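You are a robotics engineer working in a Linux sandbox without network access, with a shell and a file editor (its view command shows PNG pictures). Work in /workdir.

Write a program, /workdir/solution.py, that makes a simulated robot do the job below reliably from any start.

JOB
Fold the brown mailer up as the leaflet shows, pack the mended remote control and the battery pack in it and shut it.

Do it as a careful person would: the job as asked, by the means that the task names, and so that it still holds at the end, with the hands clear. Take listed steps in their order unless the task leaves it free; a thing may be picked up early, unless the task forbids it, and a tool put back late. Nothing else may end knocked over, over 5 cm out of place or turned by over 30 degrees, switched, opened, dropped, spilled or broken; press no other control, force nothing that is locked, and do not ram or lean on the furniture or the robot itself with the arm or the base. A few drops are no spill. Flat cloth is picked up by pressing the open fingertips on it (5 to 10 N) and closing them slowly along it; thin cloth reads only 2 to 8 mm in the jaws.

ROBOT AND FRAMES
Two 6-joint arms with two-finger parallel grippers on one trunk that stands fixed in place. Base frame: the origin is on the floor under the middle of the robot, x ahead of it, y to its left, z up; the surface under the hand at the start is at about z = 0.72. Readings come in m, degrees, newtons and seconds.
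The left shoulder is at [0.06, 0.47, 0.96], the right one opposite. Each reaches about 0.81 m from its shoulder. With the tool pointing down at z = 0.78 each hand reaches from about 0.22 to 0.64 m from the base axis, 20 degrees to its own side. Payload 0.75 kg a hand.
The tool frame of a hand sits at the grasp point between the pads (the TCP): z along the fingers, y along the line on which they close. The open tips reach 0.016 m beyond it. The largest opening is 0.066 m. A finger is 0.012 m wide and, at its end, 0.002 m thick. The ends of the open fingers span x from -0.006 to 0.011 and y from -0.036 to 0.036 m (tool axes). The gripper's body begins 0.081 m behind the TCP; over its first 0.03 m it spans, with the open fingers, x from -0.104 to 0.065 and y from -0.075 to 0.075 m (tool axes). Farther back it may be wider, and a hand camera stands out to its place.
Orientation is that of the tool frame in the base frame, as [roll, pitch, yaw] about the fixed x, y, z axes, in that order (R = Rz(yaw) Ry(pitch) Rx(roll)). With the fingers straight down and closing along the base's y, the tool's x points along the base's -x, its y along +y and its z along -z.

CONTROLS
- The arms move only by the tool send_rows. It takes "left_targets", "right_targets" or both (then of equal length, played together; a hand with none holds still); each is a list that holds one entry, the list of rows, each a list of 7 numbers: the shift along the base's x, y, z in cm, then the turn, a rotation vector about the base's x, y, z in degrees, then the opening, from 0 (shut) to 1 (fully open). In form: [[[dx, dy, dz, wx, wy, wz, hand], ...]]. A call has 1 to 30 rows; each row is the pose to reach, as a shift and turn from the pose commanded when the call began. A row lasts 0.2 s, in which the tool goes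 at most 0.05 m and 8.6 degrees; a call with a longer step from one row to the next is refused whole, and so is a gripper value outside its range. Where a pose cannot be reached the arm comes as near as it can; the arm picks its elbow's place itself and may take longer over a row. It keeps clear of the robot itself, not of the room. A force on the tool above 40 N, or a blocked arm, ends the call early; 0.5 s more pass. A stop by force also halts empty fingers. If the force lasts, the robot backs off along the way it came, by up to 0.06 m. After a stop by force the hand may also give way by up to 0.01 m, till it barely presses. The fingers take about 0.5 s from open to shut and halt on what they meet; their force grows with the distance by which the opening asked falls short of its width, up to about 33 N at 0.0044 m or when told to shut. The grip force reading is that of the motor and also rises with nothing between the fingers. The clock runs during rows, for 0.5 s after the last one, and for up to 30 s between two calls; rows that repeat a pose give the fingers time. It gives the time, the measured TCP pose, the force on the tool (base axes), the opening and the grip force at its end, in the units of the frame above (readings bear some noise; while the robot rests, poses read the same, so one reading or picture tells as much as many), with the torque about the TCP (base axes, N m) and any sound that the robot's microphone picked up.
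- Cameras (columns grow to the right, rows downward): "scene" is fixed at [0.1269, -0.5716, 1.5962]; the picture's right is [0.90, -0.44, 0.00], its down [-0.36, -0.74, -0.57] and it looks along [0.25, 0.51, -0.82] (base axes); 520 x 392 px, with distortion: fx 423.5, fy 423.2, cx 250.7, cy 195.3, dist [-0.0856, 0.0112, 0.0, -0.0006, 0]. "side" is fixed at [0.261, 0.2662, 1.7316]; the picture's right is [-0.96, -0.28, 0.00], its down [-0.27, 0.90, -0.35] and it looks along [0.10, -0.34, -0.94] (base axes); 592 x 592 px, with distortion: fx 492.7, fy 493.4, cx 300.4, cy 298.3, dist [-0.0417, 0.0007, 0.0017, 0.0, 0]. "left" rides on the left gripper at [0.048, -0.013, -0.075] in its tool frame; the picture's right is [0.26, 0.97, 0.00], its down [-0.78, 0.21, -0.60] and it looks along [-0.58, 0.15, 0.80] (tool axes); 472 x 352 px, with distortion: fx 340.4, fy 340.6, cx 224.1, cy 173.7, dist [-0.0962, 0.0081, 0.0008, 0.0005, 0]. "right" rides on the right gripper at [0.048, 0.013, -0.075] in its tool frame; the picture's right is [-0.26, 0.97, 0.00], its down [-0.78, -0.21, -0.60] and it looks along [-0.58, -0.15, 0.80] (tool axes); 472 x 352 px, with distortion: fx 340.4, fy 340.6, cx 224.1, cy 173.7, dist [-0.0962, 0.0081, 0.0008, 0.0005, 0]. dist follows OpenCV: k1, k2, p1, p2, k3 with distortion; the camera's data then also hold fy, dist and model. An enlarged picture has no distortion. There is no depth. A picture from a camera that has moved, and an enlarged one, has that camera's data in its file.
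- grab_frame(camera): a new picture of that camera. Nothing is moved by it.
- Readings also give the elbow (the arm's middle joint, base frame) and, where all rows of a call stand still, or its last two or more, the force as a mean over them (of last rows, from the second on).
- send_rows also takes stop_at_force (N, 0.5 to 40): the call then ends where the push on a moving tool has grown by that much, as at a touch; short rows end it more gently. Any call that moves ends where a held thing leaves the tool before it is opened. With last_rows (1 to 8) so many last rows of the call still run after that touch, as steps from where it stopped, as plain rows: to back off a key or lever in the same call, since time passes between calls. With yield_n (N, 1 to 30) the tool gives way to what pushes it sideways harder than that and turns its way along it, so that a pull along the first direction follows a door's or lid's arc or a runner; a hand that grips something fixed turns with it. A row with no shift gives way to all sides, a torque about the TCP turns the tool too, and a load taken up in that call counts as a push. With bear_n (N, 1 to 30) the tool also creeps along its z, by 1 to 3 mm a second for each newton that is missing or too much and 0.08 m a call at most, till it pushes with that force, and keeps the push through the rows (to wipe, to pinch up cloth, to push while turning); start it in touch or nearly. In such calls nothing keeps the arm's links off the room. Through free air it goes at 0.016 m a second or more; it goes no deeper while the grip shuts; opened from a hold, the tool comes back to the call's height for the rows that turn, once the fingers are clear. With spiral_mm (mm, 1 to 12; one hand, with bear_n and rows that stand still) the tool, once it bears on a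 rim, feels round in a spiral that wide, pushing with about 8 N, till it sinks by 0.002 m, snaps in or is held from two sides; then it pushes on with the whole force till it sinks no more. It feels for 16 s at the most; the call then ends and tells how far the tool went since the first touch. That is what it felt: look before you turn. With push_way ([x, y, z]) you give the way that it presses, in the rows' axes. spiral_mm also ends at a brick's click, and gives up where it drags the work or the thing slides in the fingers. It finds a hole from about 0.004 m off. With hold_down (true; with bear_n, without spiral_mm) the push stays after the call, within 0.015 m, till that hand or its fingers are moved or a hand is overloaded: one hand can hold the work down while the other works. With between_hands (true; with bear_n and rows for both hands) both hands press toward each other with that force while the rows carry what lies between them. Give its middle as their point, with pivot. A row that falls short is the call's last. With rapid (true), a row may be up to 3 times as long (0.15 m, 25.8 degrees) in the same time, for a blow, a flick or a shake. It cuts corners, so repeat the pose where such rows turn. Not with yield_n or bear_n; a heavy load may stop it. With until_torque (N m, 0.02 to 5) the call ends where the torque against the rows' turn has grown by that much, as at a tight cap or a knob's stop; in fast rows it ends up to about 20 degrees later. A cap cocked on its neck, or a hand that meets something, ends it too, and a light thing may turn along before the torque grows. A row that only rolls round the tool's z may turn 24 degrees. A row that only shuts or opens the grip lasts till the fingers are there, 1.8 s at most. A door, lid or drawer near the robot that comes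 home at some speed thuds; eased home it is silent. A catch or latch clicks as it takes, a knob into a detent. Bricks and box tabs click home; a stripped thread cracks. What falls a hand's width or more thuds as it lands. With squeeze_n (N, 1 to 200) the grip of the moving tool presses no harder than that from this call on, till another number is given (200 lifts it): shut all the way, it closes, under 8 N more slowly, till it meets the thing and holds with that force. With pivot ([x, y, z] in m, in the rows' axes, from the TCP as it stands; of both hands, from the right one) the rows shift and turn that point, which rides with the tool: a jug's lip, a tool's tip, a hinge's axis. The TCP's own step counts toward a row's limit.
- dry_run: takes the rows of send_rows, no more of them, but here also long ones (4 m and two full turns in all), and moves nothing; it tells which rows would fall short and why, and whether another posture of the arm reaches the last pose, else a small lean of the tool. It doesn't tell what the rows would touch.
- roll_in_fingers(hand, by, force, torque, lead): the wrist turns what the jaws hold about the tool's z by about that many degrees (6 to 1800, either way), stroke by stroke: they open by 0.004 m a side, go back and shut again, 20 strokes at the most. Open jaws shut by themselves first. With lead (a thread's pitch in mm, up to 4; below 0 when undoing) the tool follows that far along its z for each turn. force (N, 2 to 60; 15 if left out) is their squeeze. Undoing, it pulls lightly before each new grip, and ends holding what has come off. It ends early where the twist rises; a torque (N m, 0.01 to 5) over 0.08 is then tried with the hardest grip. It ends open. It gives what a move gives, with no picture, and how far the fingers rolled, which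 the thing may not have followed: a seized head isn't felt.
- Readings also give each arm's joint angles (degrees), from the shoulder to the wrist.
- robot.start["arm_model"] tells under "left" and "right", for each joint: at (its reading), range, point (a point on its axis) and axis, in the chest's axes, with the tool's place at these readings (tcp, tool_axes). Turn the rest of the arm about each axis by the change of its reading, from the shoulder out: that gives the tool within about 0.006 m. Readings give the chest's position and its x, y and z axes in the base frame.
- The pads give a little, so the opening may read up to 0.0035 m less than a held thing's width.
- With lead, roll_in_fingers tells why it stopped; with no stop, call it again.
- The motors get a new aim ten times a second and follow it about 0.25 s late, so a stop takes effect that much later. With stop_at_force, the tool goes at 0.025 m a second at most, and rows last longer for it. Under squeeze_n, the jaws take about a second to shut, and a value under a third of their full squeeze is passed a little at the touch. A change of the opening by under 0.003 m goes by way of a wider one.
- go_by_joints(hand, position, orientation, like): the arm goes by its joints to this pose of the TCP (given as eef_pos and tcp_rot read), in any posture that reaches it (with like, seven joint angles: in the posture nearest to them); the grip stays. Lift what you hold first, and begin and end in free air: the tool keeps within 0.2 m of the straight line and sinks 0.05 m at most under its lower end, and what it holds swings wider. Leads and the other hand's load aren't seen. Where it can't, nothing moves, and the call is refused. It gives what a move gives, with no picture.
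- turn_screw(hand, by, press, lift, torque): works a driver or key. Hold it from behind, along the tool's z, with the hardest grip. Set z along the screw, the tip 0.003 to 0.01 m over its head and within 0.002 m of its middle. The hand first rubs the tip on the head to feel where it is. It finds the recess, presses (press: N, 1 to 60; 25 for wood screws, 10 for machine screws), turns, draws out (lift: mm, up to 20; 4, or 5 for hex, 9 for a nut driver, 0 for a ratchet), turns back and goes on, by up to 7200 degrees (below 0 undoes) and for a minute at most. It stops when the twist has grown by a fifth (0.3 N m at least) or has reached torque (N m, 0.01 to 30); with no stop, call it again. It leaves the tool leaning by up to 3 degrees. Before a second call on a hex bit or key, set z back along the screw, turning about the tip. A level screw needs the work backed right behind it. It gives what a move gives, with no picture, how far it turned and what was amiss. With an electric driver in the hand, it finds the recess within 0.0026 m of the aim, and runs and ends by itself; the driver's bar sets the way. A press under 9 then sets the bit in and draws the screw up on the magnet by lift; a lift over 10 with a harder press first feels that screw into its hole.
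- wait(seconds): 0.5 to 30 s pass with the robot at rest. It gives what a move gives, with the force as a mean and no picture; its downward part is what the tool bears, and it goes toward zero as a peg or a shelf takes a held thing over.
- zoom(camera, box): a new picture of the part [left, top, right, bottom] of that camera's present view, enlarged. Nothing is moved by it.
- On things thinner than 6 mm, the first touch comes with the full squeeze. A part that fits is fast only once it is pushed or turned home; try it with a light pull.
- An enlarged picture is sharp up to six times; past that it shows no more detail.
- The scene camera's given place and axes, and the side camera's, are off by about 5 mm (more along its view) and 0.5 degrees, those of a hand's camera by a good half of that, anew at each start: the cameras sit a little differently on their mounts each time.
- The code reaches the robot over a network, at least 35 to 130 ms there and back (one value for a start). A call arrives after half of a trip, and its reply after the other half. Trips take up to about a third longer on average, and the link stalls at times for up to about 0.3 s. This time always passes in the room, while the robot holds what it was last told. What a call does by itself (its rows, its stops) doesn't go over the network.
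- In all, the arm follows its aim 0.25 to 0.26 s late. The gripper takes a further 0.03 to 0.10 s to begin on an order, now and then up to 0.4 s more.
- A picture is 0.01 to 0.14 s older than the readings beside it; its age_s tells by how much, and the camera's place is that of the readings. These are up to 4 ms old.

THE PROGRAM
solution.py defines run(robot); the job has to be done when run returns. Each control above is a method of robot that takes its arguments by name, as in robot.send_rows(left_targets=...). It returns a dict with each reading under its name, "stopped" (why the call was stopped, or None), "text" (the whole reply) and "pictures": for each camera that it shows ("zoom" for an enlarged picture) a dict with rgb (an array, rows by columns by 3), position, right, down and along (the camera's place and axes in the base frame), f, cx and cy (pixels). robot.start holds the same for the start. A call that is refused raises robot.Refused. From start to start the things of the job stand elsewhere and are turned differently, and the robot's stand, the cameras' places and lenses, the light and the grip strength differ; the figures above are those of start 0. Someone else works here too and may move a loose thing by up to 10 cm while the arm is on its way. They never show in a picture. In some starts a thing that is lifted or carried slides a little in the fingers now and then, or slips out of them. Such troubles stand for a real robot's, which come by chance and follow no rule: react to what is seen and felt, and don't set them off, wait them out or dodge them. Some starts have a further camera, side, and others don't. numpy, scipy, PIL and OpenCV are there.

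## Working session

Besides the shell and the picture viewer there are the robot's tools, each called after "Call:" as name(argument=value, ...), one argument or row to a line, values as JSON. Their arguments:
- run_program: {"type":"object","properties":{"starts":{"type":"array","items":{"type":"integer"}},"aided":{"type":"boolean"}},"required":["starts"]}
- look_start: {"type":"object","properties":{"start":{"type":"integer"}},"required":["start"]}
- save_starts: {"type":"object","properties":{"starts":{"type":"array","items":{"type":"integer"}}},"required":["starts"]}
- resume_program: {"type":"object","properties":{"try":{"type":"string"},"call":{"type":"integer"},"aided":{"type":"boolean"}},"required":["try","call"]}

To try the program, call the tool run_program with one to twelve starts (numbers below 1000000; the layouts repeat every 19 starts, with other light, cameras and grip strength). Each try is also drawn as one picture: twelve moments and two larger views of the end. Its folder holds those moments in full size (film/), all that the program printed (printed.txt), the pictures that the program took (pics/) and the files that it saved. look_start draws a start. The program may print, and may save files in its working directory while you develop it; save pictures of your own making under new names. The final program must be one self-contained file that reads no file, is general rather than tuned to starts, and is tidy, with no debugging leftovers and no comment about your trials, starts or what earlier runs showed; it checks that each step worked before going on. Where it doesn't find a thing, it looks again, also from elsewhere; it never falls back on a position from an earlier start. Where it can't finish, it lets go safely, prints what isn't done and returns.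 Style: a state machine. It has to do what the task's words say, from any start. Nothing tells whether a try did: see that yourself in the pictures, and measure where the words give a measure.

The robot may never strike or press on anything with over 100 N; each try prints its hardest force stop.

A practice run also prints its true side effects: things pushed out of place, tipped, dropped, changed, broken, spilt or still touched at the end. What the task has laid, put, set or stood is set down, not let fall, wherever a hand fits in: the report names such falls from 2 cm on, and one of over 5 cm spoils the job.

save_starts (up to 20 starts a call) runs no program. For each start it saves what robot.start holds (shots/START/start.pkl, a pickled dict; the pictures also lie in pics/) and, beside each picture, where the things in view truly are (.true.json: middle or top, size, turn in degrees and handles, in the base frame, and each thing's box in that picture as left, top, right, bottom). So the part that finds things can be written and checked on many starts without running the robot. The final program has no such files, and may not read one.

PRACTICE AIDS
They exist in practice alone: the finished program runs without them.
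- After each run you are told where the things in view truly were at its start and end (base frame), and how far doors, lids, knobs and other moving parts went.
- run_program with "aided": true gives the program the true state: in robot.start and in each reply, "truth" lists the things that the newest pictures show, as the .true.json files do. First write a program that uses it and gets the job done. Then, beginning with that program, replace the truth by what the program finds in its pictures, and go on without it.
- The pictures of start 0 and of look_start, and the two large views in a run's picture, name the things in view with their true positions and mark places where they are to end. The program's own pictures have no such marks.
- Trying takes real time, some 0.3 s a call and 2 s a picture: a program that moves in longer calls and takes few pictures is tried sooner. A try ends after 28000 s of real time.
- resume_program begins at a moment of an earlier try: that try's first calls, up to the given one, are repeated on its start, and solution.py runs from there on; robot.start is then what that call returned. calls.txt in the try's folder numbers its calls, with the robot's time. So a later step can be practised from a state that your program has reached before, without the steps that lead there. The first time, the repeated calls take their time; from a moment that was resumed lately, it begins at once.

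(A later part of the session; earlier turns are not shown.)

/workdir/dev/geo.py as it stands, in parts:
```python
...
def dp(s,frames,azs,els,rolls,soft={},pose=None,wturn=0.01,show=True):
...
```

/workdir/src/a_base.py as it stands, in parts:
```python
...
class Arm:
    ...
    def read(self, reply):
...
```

```bash
cd /workdir; cat > dev/g7.py <<'E'
exec(open('/workdir/dev/geo.py').read())
P=(0.385,0,-90)
def onear(al,sy,e=43,z=12,off=6):
    a=np.radians(al); return np.array([95+e*np.cos(a)+off*np.sin(a),sy*(59-e*np.sin(a)+off*np.cos(a)),z])
for name,fe in (('front ear out',-10),('front ear in',82)):
    print(name)
    A={'back':85,'lid':6,'front':84,('inner',1):15,('front ear',1):fe}
    fr=[(onear(a,1,z=14),0,{**A,('back ear',1):a}) for a in (0,45,90,120,148)]
    dp(1,fr,range(-60,16,15),(25,35,45,60,70),(-90,-60,-30,0,30,60),soft={'back ear+1':0.15},pose=P,wturn=0.003)
E
time python3 dev/g7.py | sed 's/np.float64//g'
```

```text
front ear out
(15, 35, -90) room 17 {'table': (11, 'rail'), 'back ear+1': (-4, 'fing'), 'inner+1': (9, 'fing')} [ 20.  53.  88.  70.  60. 136.]
(15, 35, -90) room 20 {'table': (11, 'rail'), 'back ear+1': (4, 'fing'), 'inner+1': (10, 'fing')} [ 23.  50.  96.  74.  57. 131.]
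(0, 45, -90) room 28 {'back ear+1': (8, 'fing')} [ 33.  42. 106.  86.  37. 137.]
(-15, 45, -90) room 21 {'back ear+1': (7, 'fing')} [ 39.  41. 110. 110.  26. 131.]
(-15, 45, -90) room 19 {'lid': (11, 'fing'), 'front ear+1': (6, 'd405'), 'back ear+1': (3, 'fing'), 'wing+1': (8, 'cam')} [ 40.  43. 105. 105.  25. 137.]
cost 8.028283698791382
front ear in
(15, 35, -90) room 17 {'table': (11, 'rail'), 'back ear+1': (-4, 'fing'), 'inner+1': (9, 'fing')} [ 20.  53.  88.  70.  60. 136.]
(15, 35, -90) room 20 {'table': (11, 'rail'), 'back ear+1': (4, 'fing'), 'inner+1': (10, 'fing')} [ 23.  50.  96.  74.  57. 131.]
(0, 45, -90) room 28 {'front ear+1': (11, 'fing'), 'back ear+1': (8, 'fing')} [ 33.  42. 106.  86.  37. 137.]
(0, 45, -90) room 26 {'front ear+1': (7, 'fing'), 'back ear+1': (4, 'fing')} [ 35.  44. 103.  85.  36. 141.]
(-15, 45, -90) room 19 {'lid': (11, 'fing'), 'front ear+1': (2, 'fing'), 'back ear+1': (3, 'fing'), 'wing+1': (8, 'cam')} [ 40.  43. 105. 105.  25. 137.]
cost 15.078283698791381
real	0m23.590s
user	0m23.094s
sys	0m0.235s
```

```bash
cd /workdir; ls; wc -l src/* dev/*.py
```

```text
dev
pics
runs
shots
solution.py
src
start0
view
  320 src/a_base.py
   52 src/b_model.py
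   53 src/c_move.py
   11 dev/a3.py
   24 dev/a3b.py
   39 dev/a3c.py
   20 dev/a3d.py
   15 dev/a4.py
    7 dev/a5.py
    3 dev/cal0.py
   51 dev/dry.py
   19 dev/e1.py
   13 dev/e10.py
   21 dev/e11.py
   24 dev/e12.py
   11 dev/e13.py
    5 dev/e14.py
   22 dev/e15.py
    4 dev/e16.py
   25 dev/e17.py
   19 dev/e18.py
    6 dev/e19.py
   18 dev/e2.py
   29 dev/e20.py
   24 dev/e21.py
   24 dev/e22.py
   19 dev/e23.py
    8 dev/e24.py
    6 dev/e25.py
    3 dev/e26.py
   28 dev/e3.py
   32 dev/e4.py
   20 dev/e5.py
   16 dev/e6.py
   27 dev/e7.py
   34 dev/e8.py
   19 dev/e9.py
   50 dev/flat.py
   14 dev/g1.py
    9 dev/g2.py
    6 dev/g3.py
    9 dev/g4.py
   10 dev/g5.py
    8 dev/g6.py
    9 dev/g7.py
  105 dev/geo.py
   23 dev/geo0.py
   31 dev/kin.py
    9 dev/mk.py
   18 dev/mont.py
  154 dev/prim.py
   23 dev/rect.py
   37 dev/x2.py
   68 dev/x3.py
   75 dev/xlib.py
 1729 total
```

```bash
cd /workdir; cat src/a_base.py src/b_model.py src/c_move.py
```

```text
import numpy as np
import cv2
from scipy.spatial.transform import Rotation

TABLE = 0.72
HANDS = ("left", "right")
X, Y, Z = np.eye(3)


class Trouble(Exception):
    """A step did not work out."""


# ---------------------------------------------------------------- geometry

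def unit(v):
    v = np.asarray(v, float)
    return v / np.linalg.norm(v)


def spin(vector):
    """Rotation matrix of a rotation vector in radians."""
    return cv2.Rodrigues(np.asarray(vector, float))[0]


def turn(axis, degrees):
    return spin(np.asarray(axis, float) * np.radians(degrees))


def log_turn(R):
    return Rotation.from_matrix(R).as_rotvec()


def tool_axes(along, closing):
    """Tool frame with the fingers along one direction, closing along another."""
    z = unit(along)
    y = unit(closing - z * np.dot(closing, z))
    return np.column_stack([np.cross(y, z), y, z])


def rot_z(a):
    c, s = np.cos(a), np.sin(a)
    return np.array([[c, -s, 0], [s, c, 0], [0, 0, 1.0]])


def rot_y(a):
    c, s = np.cos(a), np.sin(a)
    return np.array([[c, 0, s], [0, 1.0, 0], [-s, 0, c]])


def wrap(a):
    return (a + np.pi) % (2 * np.pi) - np.pi


DOWN = tool_axes(-Z, Y)


# ---------------------------------------------------------------- the arms

UPPER_ARM = np.array([0.05955, 0.0, 0.3])
FOREARM, HAND_LENGTH = 0.3, 0.1997
TIP = np.array([0.0025, 0.0, 0.016])        # middle of the fingertips, from the TCP
FULL_OPENING = 0.066
JOINT_LOW = np.radians([-175, -104, 2, -175, -105, -175])
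JOINT_HIGH = np.radians([175, 70, 178, 175, 126, 175])
STIFFNESS = np.array([80.0, 280.0, 160.0, 25.0, 60.0, 10.0])        # N m per radian
SAG = np.radians([0, 0.125, 0.115, 0.85, 0.5, 0])                    # per N m of weight
SLACK = np.radians([0.28, 0.17, 0.42, 0.17, 0.15, 0.35])             # friction band
SLACK_PER_LOAD = np.radians([0, 0.062, 0, 0, 0, 0])


class Arm:
    """One arm: its kinematics, their calibration and its friction."""

    def __init__(self, name, reply):
        self.name = name
        self.side = 1 if name == "left" else -1
        self.signs = np.array([-1, 1, 1, -1, 1, -1]) if name == "left" else np.ones(6)
        self.shoulder = np.array([0.06, 0.47 * self.side, 0.96])
        self.offsets, self.stand, self.mount = np.zeros((3, 6))
        self.leaning = np.zeros(6)      # which way each joint last moved
        self.trim = np.zeros(6)         # correction learnt from the readings
        self.push = np.zeros(3)
        self.grip = 1.0
        self.lost = True                # the commanded pose is known only roughly
        self.read(reply)
        self.goal = self.q.copy()
        self.aim = self.chain(self.q)[:2]

    def read(self, reply):
        name = self.name
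        rough = np.radians(reply[name + "_joint angles"])[[0, 1, 3, 4, 5, 6]] * self.signs
        self.tcp = np.array(reply[name + "_eef_pos"], float)
        self.axes = Rotation.from_euler("xyz", reply[name + "_tcp_rot"], degrees=True).as_matrix()
        fine = self.solve(self.tcp, self.axes, rough)
        self.q = fine if fine is not None and np.abs(fine - rough).max() < 0.02 else rough
        self.opening = reply[name + "_opening"]
        self.force = np.array(reply[name + "_wrist_force"], float)

    def chain(self, q):
        """TCP, tool axes, and a point and the axis of each joint."""
        waist = rot_z(q[0])
        upper = waist @ rot_y(q[1])
        fore = upper @ rot_y(q[2])
        rolled = fore @ rot_z(q[3])
        R = rolled @ rot_y(q[4]) @ rot_z(q[5])
        elbow = self.shoulder + upper @ UPPER_ARM
        wrist = elbow + fore[:, 2] * FOREARM
        points = np.array([self.shoulder, self.shoulder, elbow, wrist, wrist, wrist])
        axes = np.array([Z, waist[:, 1], waist[:, 1], fore[:, 2], rolled[:, 1], R[:, 2]])
        return wrist + R[:, 2] * HAND_LENGTH, R, points, axes

    def solve(self, tcp, R, near=None):
        """Joint angles for a TCP pose, or None where it is out of reach."""
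        w = tcp - R[:, 2] * HAND_LENGTH - self.shoulder
        upper, kink = np.linalg.norm(UPPER_ARM), np.arctan2(UPPER_ARM[0], UPPER_ARM[2])
        c = (w @ w - upper ** 2 - FOREARM ** 2) / (2 * upper * FOREARM)
        if abs(c) > 1:
            return None
        bend = np.arccos(c)
        lift = np.arctan2(np.hypot(w[0], w[1]), w[2]) - np.arctan2(FOREARM * np.sin(bend), upper + FOREARM * c)
        waist = np.arctan2(w[1], w[0])
        M = (rot_z(waist) @ rot_y(lift + bend)).T @ R
        q = np.array([waist, lift - kink, bend + kink, np.arctan2(M[1, 2], M[0, 2]),
                      np.arccos(np.clip(M[2, 2], -1, 1)), np.arctan2(M[2, 1], -M[2, 0])])
        if near is not None:
            other = np.r_[q[:3], wrap(q[3] + np.pi), -q[4], wrap(q[5] + np.pi)]
            if np.abs(other - near).sum() < np.abs(q - near).sum():
                return other
        return q

    def pose(self, q=None):
        """True place of the fingertips and true tool axes."""
        tcp, R = self.chain((self.q if q is None else q) + self.offsets)[:2]
        tilt = spin(self.stand[3:])
        return self.shoulder + self.stand[:3] + tilt @ (tcp + R @ TIP - self.shoulder), tilt @ R

    def joints_for(self, tip, R):
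        """Readings at which the fingertips truly have this pose, or None."""
        tilt = spin(self.stand[3:]).T
        q = self.solve(self.shoulder + tilt @ (tip - R @ TIP - self.shoulder - self.stand[:3]), tilt @ R)
        return None if q is None else q - self.offsets

    def room(self, tip, R):
        """Degrees left to the nearest joint limit or to the stretched wrist."""
        q = self.joints_for(tip, R)
        if q is None:
            return -90.0
        return np.degrees(min((q - JOINT_LOW).min(), (JOINT_HIGH - q).min(), q[4] - 0.1, q[2] - 0.35))

    def weight(self, q):
        """Torque of the arm's own weight on each joint."""
        _, R, points, axes = self.chain(q)
        elbow, wrist = points[2], points[3]
        torque = np.zeros(6)
        for mass, centre, n in ((0.97, 0.3 * self.shoulder + 0.7 * elbow, 2), (0.85, 0.6 * elbow + 0.4 * wrist, 3),
                                (0.45, 0.25 * elbow + 0.75 * wrist, 4), (0.72, wrist + R @ [-0.01, 0, 0.1], 6)):
            arm = centre - points[:n]
            torque[:n] += 9.81 * mass * (arm[:, 0] * axes[:n, 1] - arm[:, 1] * axes[:n, 0])
        return torque

    def jacobian(self, q):
        tcp, R, points, axes = self.chain(q)
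        return np.cross(axes, tcp + R @ TIP - points).T

    def command(self, q, push):
        """TCP pose to ask for, so that the arm comes to rest at q and pushes with this force."""
        load, effort = self.weight(q), self.jacobian(q).T @ push
        self.leaning = np.clip(self.leaning + (q - self.goal) / np.radians(0.15), -1, 1)
        self.goal, self.push = q, push
        self.slack = SLACK + SLACK_PER_LOAD * np.abs(load - effort)
        return self.chain(q - SAG * load + self.slack * self.leaning + self.trim + effort / STIFFNESS)[:2]

    def miss(self):
        """Where the fingertips are, from where they were to go."""
        return self.pose()[0] - self.pose(self.goal)[0]

    def correct(self):
        """Trim the command by what the joints fell short."""
        short = self.goal - self.q
        wrong = np.abs(short) > np.radians([0.07, 0.07, 0.08, 0.25, 0.2, 0.5])
        back = wrong & (short * self.leaning < 0)
        self.leaning = np.where(back, np.sign(short), self.leaning)
        self.trim += np.where(wrong, short, 0) - 0.6 * back * self.slack * np.sign(short)
        self.trim = np.clip(self.trim, -0.025, 0.025)


class Way:
    """Rows for one hand, built piece by piece from where it was last sent."""

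    def __init__(self, arm):
        self.arm = arm
        self.q, self.grip, self.push = arm.goal, arm.grip, arm.push
        self.tip, self.R = arm.pose(arm.goal)
        self.rows = []

    def add(self, q):
        if q is None or (q < JOINT_LOW).any() or (q > JOINT_HIGH).any() or np.abs(q - self.q).max() > 1.0:
            raise Trouble("the %s arm cannot reach there" % self.arm.name)
        (first, before), (last, after) = self.arm.chain(self.q)[:2], self.arm.chain(q)[:2]
        n = int(max(np.linalg.norm(last - first) / 0.09, np.linalg.norm(log_turn(after @ before.T)) / 0.33)) + 1
        self.rows += [(self.q + (q - self.q) * (k + 1) / n, self.grip, self.push) for k in range(n)]
        self.q = q

    def to(self, tip=None, R=None, grip=None, push=None, step=0.025, degrees=6.0):
        """Go straight to a pose of the fingertips."""
        tip = self.tip if tip is None else np.asarray(tip, float)
        R = self.R if R is None else R
        start, end = self.push, self.push if push is None else np.asarray(push, float)
        self.grip = self.grip if grip is None else grip
        about = log_turn(R @ self.R.T)
        n = int(max(np.linalg.norm(tip - self.tip) / step, np.degrees(np.linalg.norm(about)) / degrees) + 0.999) or 1
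        for s in np.arange(1, n + 1) / n:
            self.push = start + (end - start) * s
            self.add(self.arm.joints_for(self.tip + (tip - self.tip) * s, spin(about * s) @ self.R))
        self.tip, self.R = tip, R
        return self

    def by(self, shift, **more):
        return self.to(self.tip + shift, **more)

    def stay(self, rows=1):
        for _ in range(rows):
            self.add(self.q)
        return self

    def swing(self, tip, R, grip=None):
        """Go to a pose through free air, the fingertips straight, the wrist by its joints."""
        tip = np.asarray(tip, float)
        first, last = self.q, self.arm.joints_for(tip, R)
        if last is None:
            raise Trouble("the %s arm cannot reach there" % self.arm.name)
        self.grip = self.grip if grip is None else grip
        n = int(max(np.linalg.norm(tip - self.tip) / 0.06, np.abs(last - first).max() / 0.24) + 2)
        for s in np.arange(1, n + 1) / n:
            s = 0.5 * s + 0.25 * (1 - np.cos(np.pi * s))
            q = first + (last - first) * s
            for _ in range(3):
                error = self.tip + (tip - self.tip) * s - self.arm.pose(q)[0]
                q[:3] += np.linalg.lstsq(self.arm.jacobian(q)[:, :3], error, rcond=1e-2)[0]
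            self.add(q)
        self.tip, self.R = tip, R
        return self


class Body:
    """Both arms, and the calls that move them."""

    def __init__(self, robot):
        self.robot = robot
        self.arms = {name: Arm(name, robot.start) for name in HANDS}
        self.left, self.right = self.arms["left"], self.arms["right"]
        self.reply = robot.start
        self.clicks = 0

    def take(self, reply):
        self.reply = reply
        for arm in self.arms.values():
            arm.read(reply)
        self.clicks += reply["text"].lower().count("click")

    def place(self, arm, tip, R):
        """Go by the joints; after it the commanded pose is known exactly."""
        q = arm.joints_for(np.asarray(tip, float), R)
        tcp, R = arm.chain(q)[:2]
        like = np.insert(np.degrees(q * arm.signs), 2, 0.0)
        self.take(self.robot.go_by_joints(hand=arm.name, position=tcp.tolist(), like=like.tolist(),
                                          orientation=Rotation.from_matrix(R).as_euler("xyz", degrees=True).tolist()))
        arm.aim, arm.goal, arm.push, arm.lost = (tcp, R), arm.q.copy(), np.zeros(3), False

    def play(self, *ways, **options):
        """Send the rows of one or two hands; tell whether they ran to their end."""
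        count = max(len(way.rows) for way in ways)
        for way in ways:
            way.stay(count - len(way.rows))
        for first in range(0, count, 30):
            targets, aims, long_rows = {}, {}, False
            for way in ways:
                arm, rows = way.arm, []
                before = arm.aim
                for q, grip, push in way.rows[first:first + 30]:
                    tcp, R = arm.command(q, push)
                    rows.append([*((tcp - arm.aim[0]) * 100), *np.degrees(log_turn(R @ arm.aim[1].T)), grip])
                    long_rows |= np.linalg.norm(tcp - before[0]) > 0.049
                    long_rows |= np.linalg.norm(log_turn(R @ before[1].T)) > 0.148
                    before, arm.grip = (tcp, R), grip
                targets[arm.name + "_targets"] = [np.array(rows).tolist()]
                aims[arm] = before
            if long_rows:
                targets["rapid"] = True
            self.take(self.robot.send_rows(**targets, **options))
            for arm, aim in aims.items():
                arm.aim = aim
            fell_short = "out of reach" in self.reply["text"]
            if self.reply["stopped"] or fell_short:
                print("stopped:", self.reply["stopped"] or "out of reach")
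                for arm in aims:
                    arm.aim, arm.goal, arm.push = (arm.tcp, arm.axes), arm.q.copy(), np.zeros(3)
                    arm.leaning, arm.trim = np.zeros((2, 6))
                    arm.lost = True
                return False
        return True

    def settle(self, *arms, within=0.001, tries=3):
        """Bring hands that stand in free air closely to where they were sent."""
        for _ in range(tries):
            off = [arm for arm in arms if np.linalg.norm(arm.miss()) > within]
            if not off:
                return
            for arm in off:
                arm.correct()
            self.play(*[Way(arm).stay() for arm in off])

    def go(self, *ways, within=0.0015):
        """Play rows that end in free air, and settle there."""
        for way in ways:
            way.arm.trim *= 0.5
        if not self.play(*ways):
            raise Trouble("a hand met something on its way")
        self.settle(*[way.arm for way in ways], within=within)


# ---------------------------------------------------------------- the mailer
# Millimetres in the mailer's frame: x to its right, y toward the lid, z up from the table.

CARD = 3.0
WALL_Y, EAR_X, SIDE_X, TOP_X, INNER_X, RIM_X = 59.0, 95.0, 98.2, 159.4, 166.1, 224.5
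LID_Y, WING_X, FLAP_Y = 120.0, 87.0, 234.0


def mirrored(half):
    return half + [(-x, y) for x, y in half[::-1]]


def mailer_panels():
    """Each panel's parent, a point of its crease, its outward direction and its outline when flat."""
    panels = {
        "base": (None, None, None, mirrored([(SIDE_X, -WALL_Y), (SIDE_X, WALL_Y)])),
        "front": ("base", (0, -WALL_Y), -Y, mirrored(
            [(0.1, -109.5), (5.5, -111), (9.2, -114.5), (10.6, -120), (EAR_X, -120), (EAR_X, -WALL_Y)])),
        "back": ("base", (0, WALL_Y), Y, mirrored([(EAR_X, WALL_Y), (EAR_X, LID_Y)])),
        "lid": ("back", (0, LID_Y), Y, mirrored([(87.5, LID_Y), (87.5, FLAP_Y)])),
        "flap": ("lid", (0, FLAP_Y), Y, mirrored(
            [(82.3, FLAP_Y), (82.3, 267), (80.5, 275), (76, 282), (69, 287), (61, 288.7)]))}
    ear = [(EAR_X, 61.8), (146, 61.8), (149.3, 65.5), (149.3, 102.3), (125, 115.7), (EAR_X, 118.3)]
    wing = [(87.5, 122.5), (95.5, 124), (104, 128), (113, 135), (121.5, 144.5), (130, 156.5), (138.8, 171),
            (138.8, 209.5), (87.5, 227.5)]
    inner = [(INNER_X, -56.3), (RIM_X, -53.3), (RIM_X, -42.5), (227.5, -40), (227.5, -22), (RIM_X, -19.5)]
    inner += [(x, -y) for x, y in inner[::-1]]
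    outer = [(SIDE_X, -60.5), (TOP_X, -60.5), (TOP_X, 60.5), (SIDE_X, 60.5)]
    top = [(TOP_X, -56.5), (INNER_X, -56.5), (INNER_X, 56.5), (TOP_X, 56.5)]
    for s in (1, -1):
        for name, parent, x, outline in (
                ("front ear", "front", EAR_X, [(x, -y) for x, y in ear[::-1]]), ("back ear", "back", EAR_X, ear),
                ("wing", "lid", WING_X, wing), ("outer", "base", SIDE_X, outer),
                ("top", ("outer", s), TOP_X, top), ("inner", ("top", s), INNER_X, inner)):
            panels[name, s] = (parent, (s * x, 0), s * X, [(s * u, v) for u, v in outline[::s]])
    return panels


PANELS = mailer_panels()


def panel_frames(angles):
    """For each panel, the turn and shift that take it from the flat blank to where it is."""
    frames = {"base": (np.eye(3), np.zeros(3))}
    for name, (parent, point, outward, _) in PANELS.items():
        if parent:
            R, t = frames[parent]
            bend, hinge = turn(np.cross(outward, Z), angles.get(name, 0.0)), np.array([*point, CARD / 2])
            frames[name] = (R @ bend, t + R @ (hinge - bend @ hinge))
    return frames


class Mailer:
    """Where the mailer lies and how far each of its creases is folded."""

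    def __init__(self, x, y, yaw):
        self.put(x, y, yaw)
        self.angles = {}

    def put(self, x, y, yaw):
        self.origin, self.yaw, self.axes = np.array([x, y, TABLE]), yaw, turn(Z, yaw)

    def at(self, point):
        return self.origin + np.asarray(point, float) @ self.axes.T / 1000

    def within(self, point):
        return (np.asarray(point, float) - self.origin) @ self.axes * 1000


def stance(bearing, elevation, roll):
    """Axes of the right hand in the mailer's frame.

    The wrist lies at that bearing (0 to the right, 90 toward the lid) and elevation from the fingertips.
    With roll 0 the large camera is on top, with roll 90 toward the lid.
    """
    return turn(Z, bearing) @ turn(Y, -elevation) @ turn(X, -roll) @ tool_axes(-X, -Y)


class Stroke(Way):
    """A way given in the mailer's frame for the right hand; the left hand takes its mirror image."""

    def __init__(self, arm, mailer):
        super().__init__(arm)
        self.mailer = mailer
        self.frame = mailer.axes @ np.diag([-arm.side, 1.0, 1.0])
        self.flip = np.diag([1.0, -arm.side, 1.0])

    def local(self, tip):
        return (tip - self.mailer.origin) @ self.frame * 1000

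    def world(self, point, axes):
        tip = self.tip if point is None else self.mailer.origin + self.frame @ point / 1000
        return tip, self.R if axes is None else self.frame @ axes @ self.flip

    def move(self, point=None, axes=None, push=None, step=25.0, **more):
        push = None if push is None else self.frame @ push
        return self.to(*self.world(point, axes), push=push, step=step / 1000, **more)

    def shift(self, by, **more):
        return self.move(self.local(self.tip) + by, **more)

    def fly(self, point, axes, grip=None):
        return self.swing(*self.world(point, axes), grip)
```

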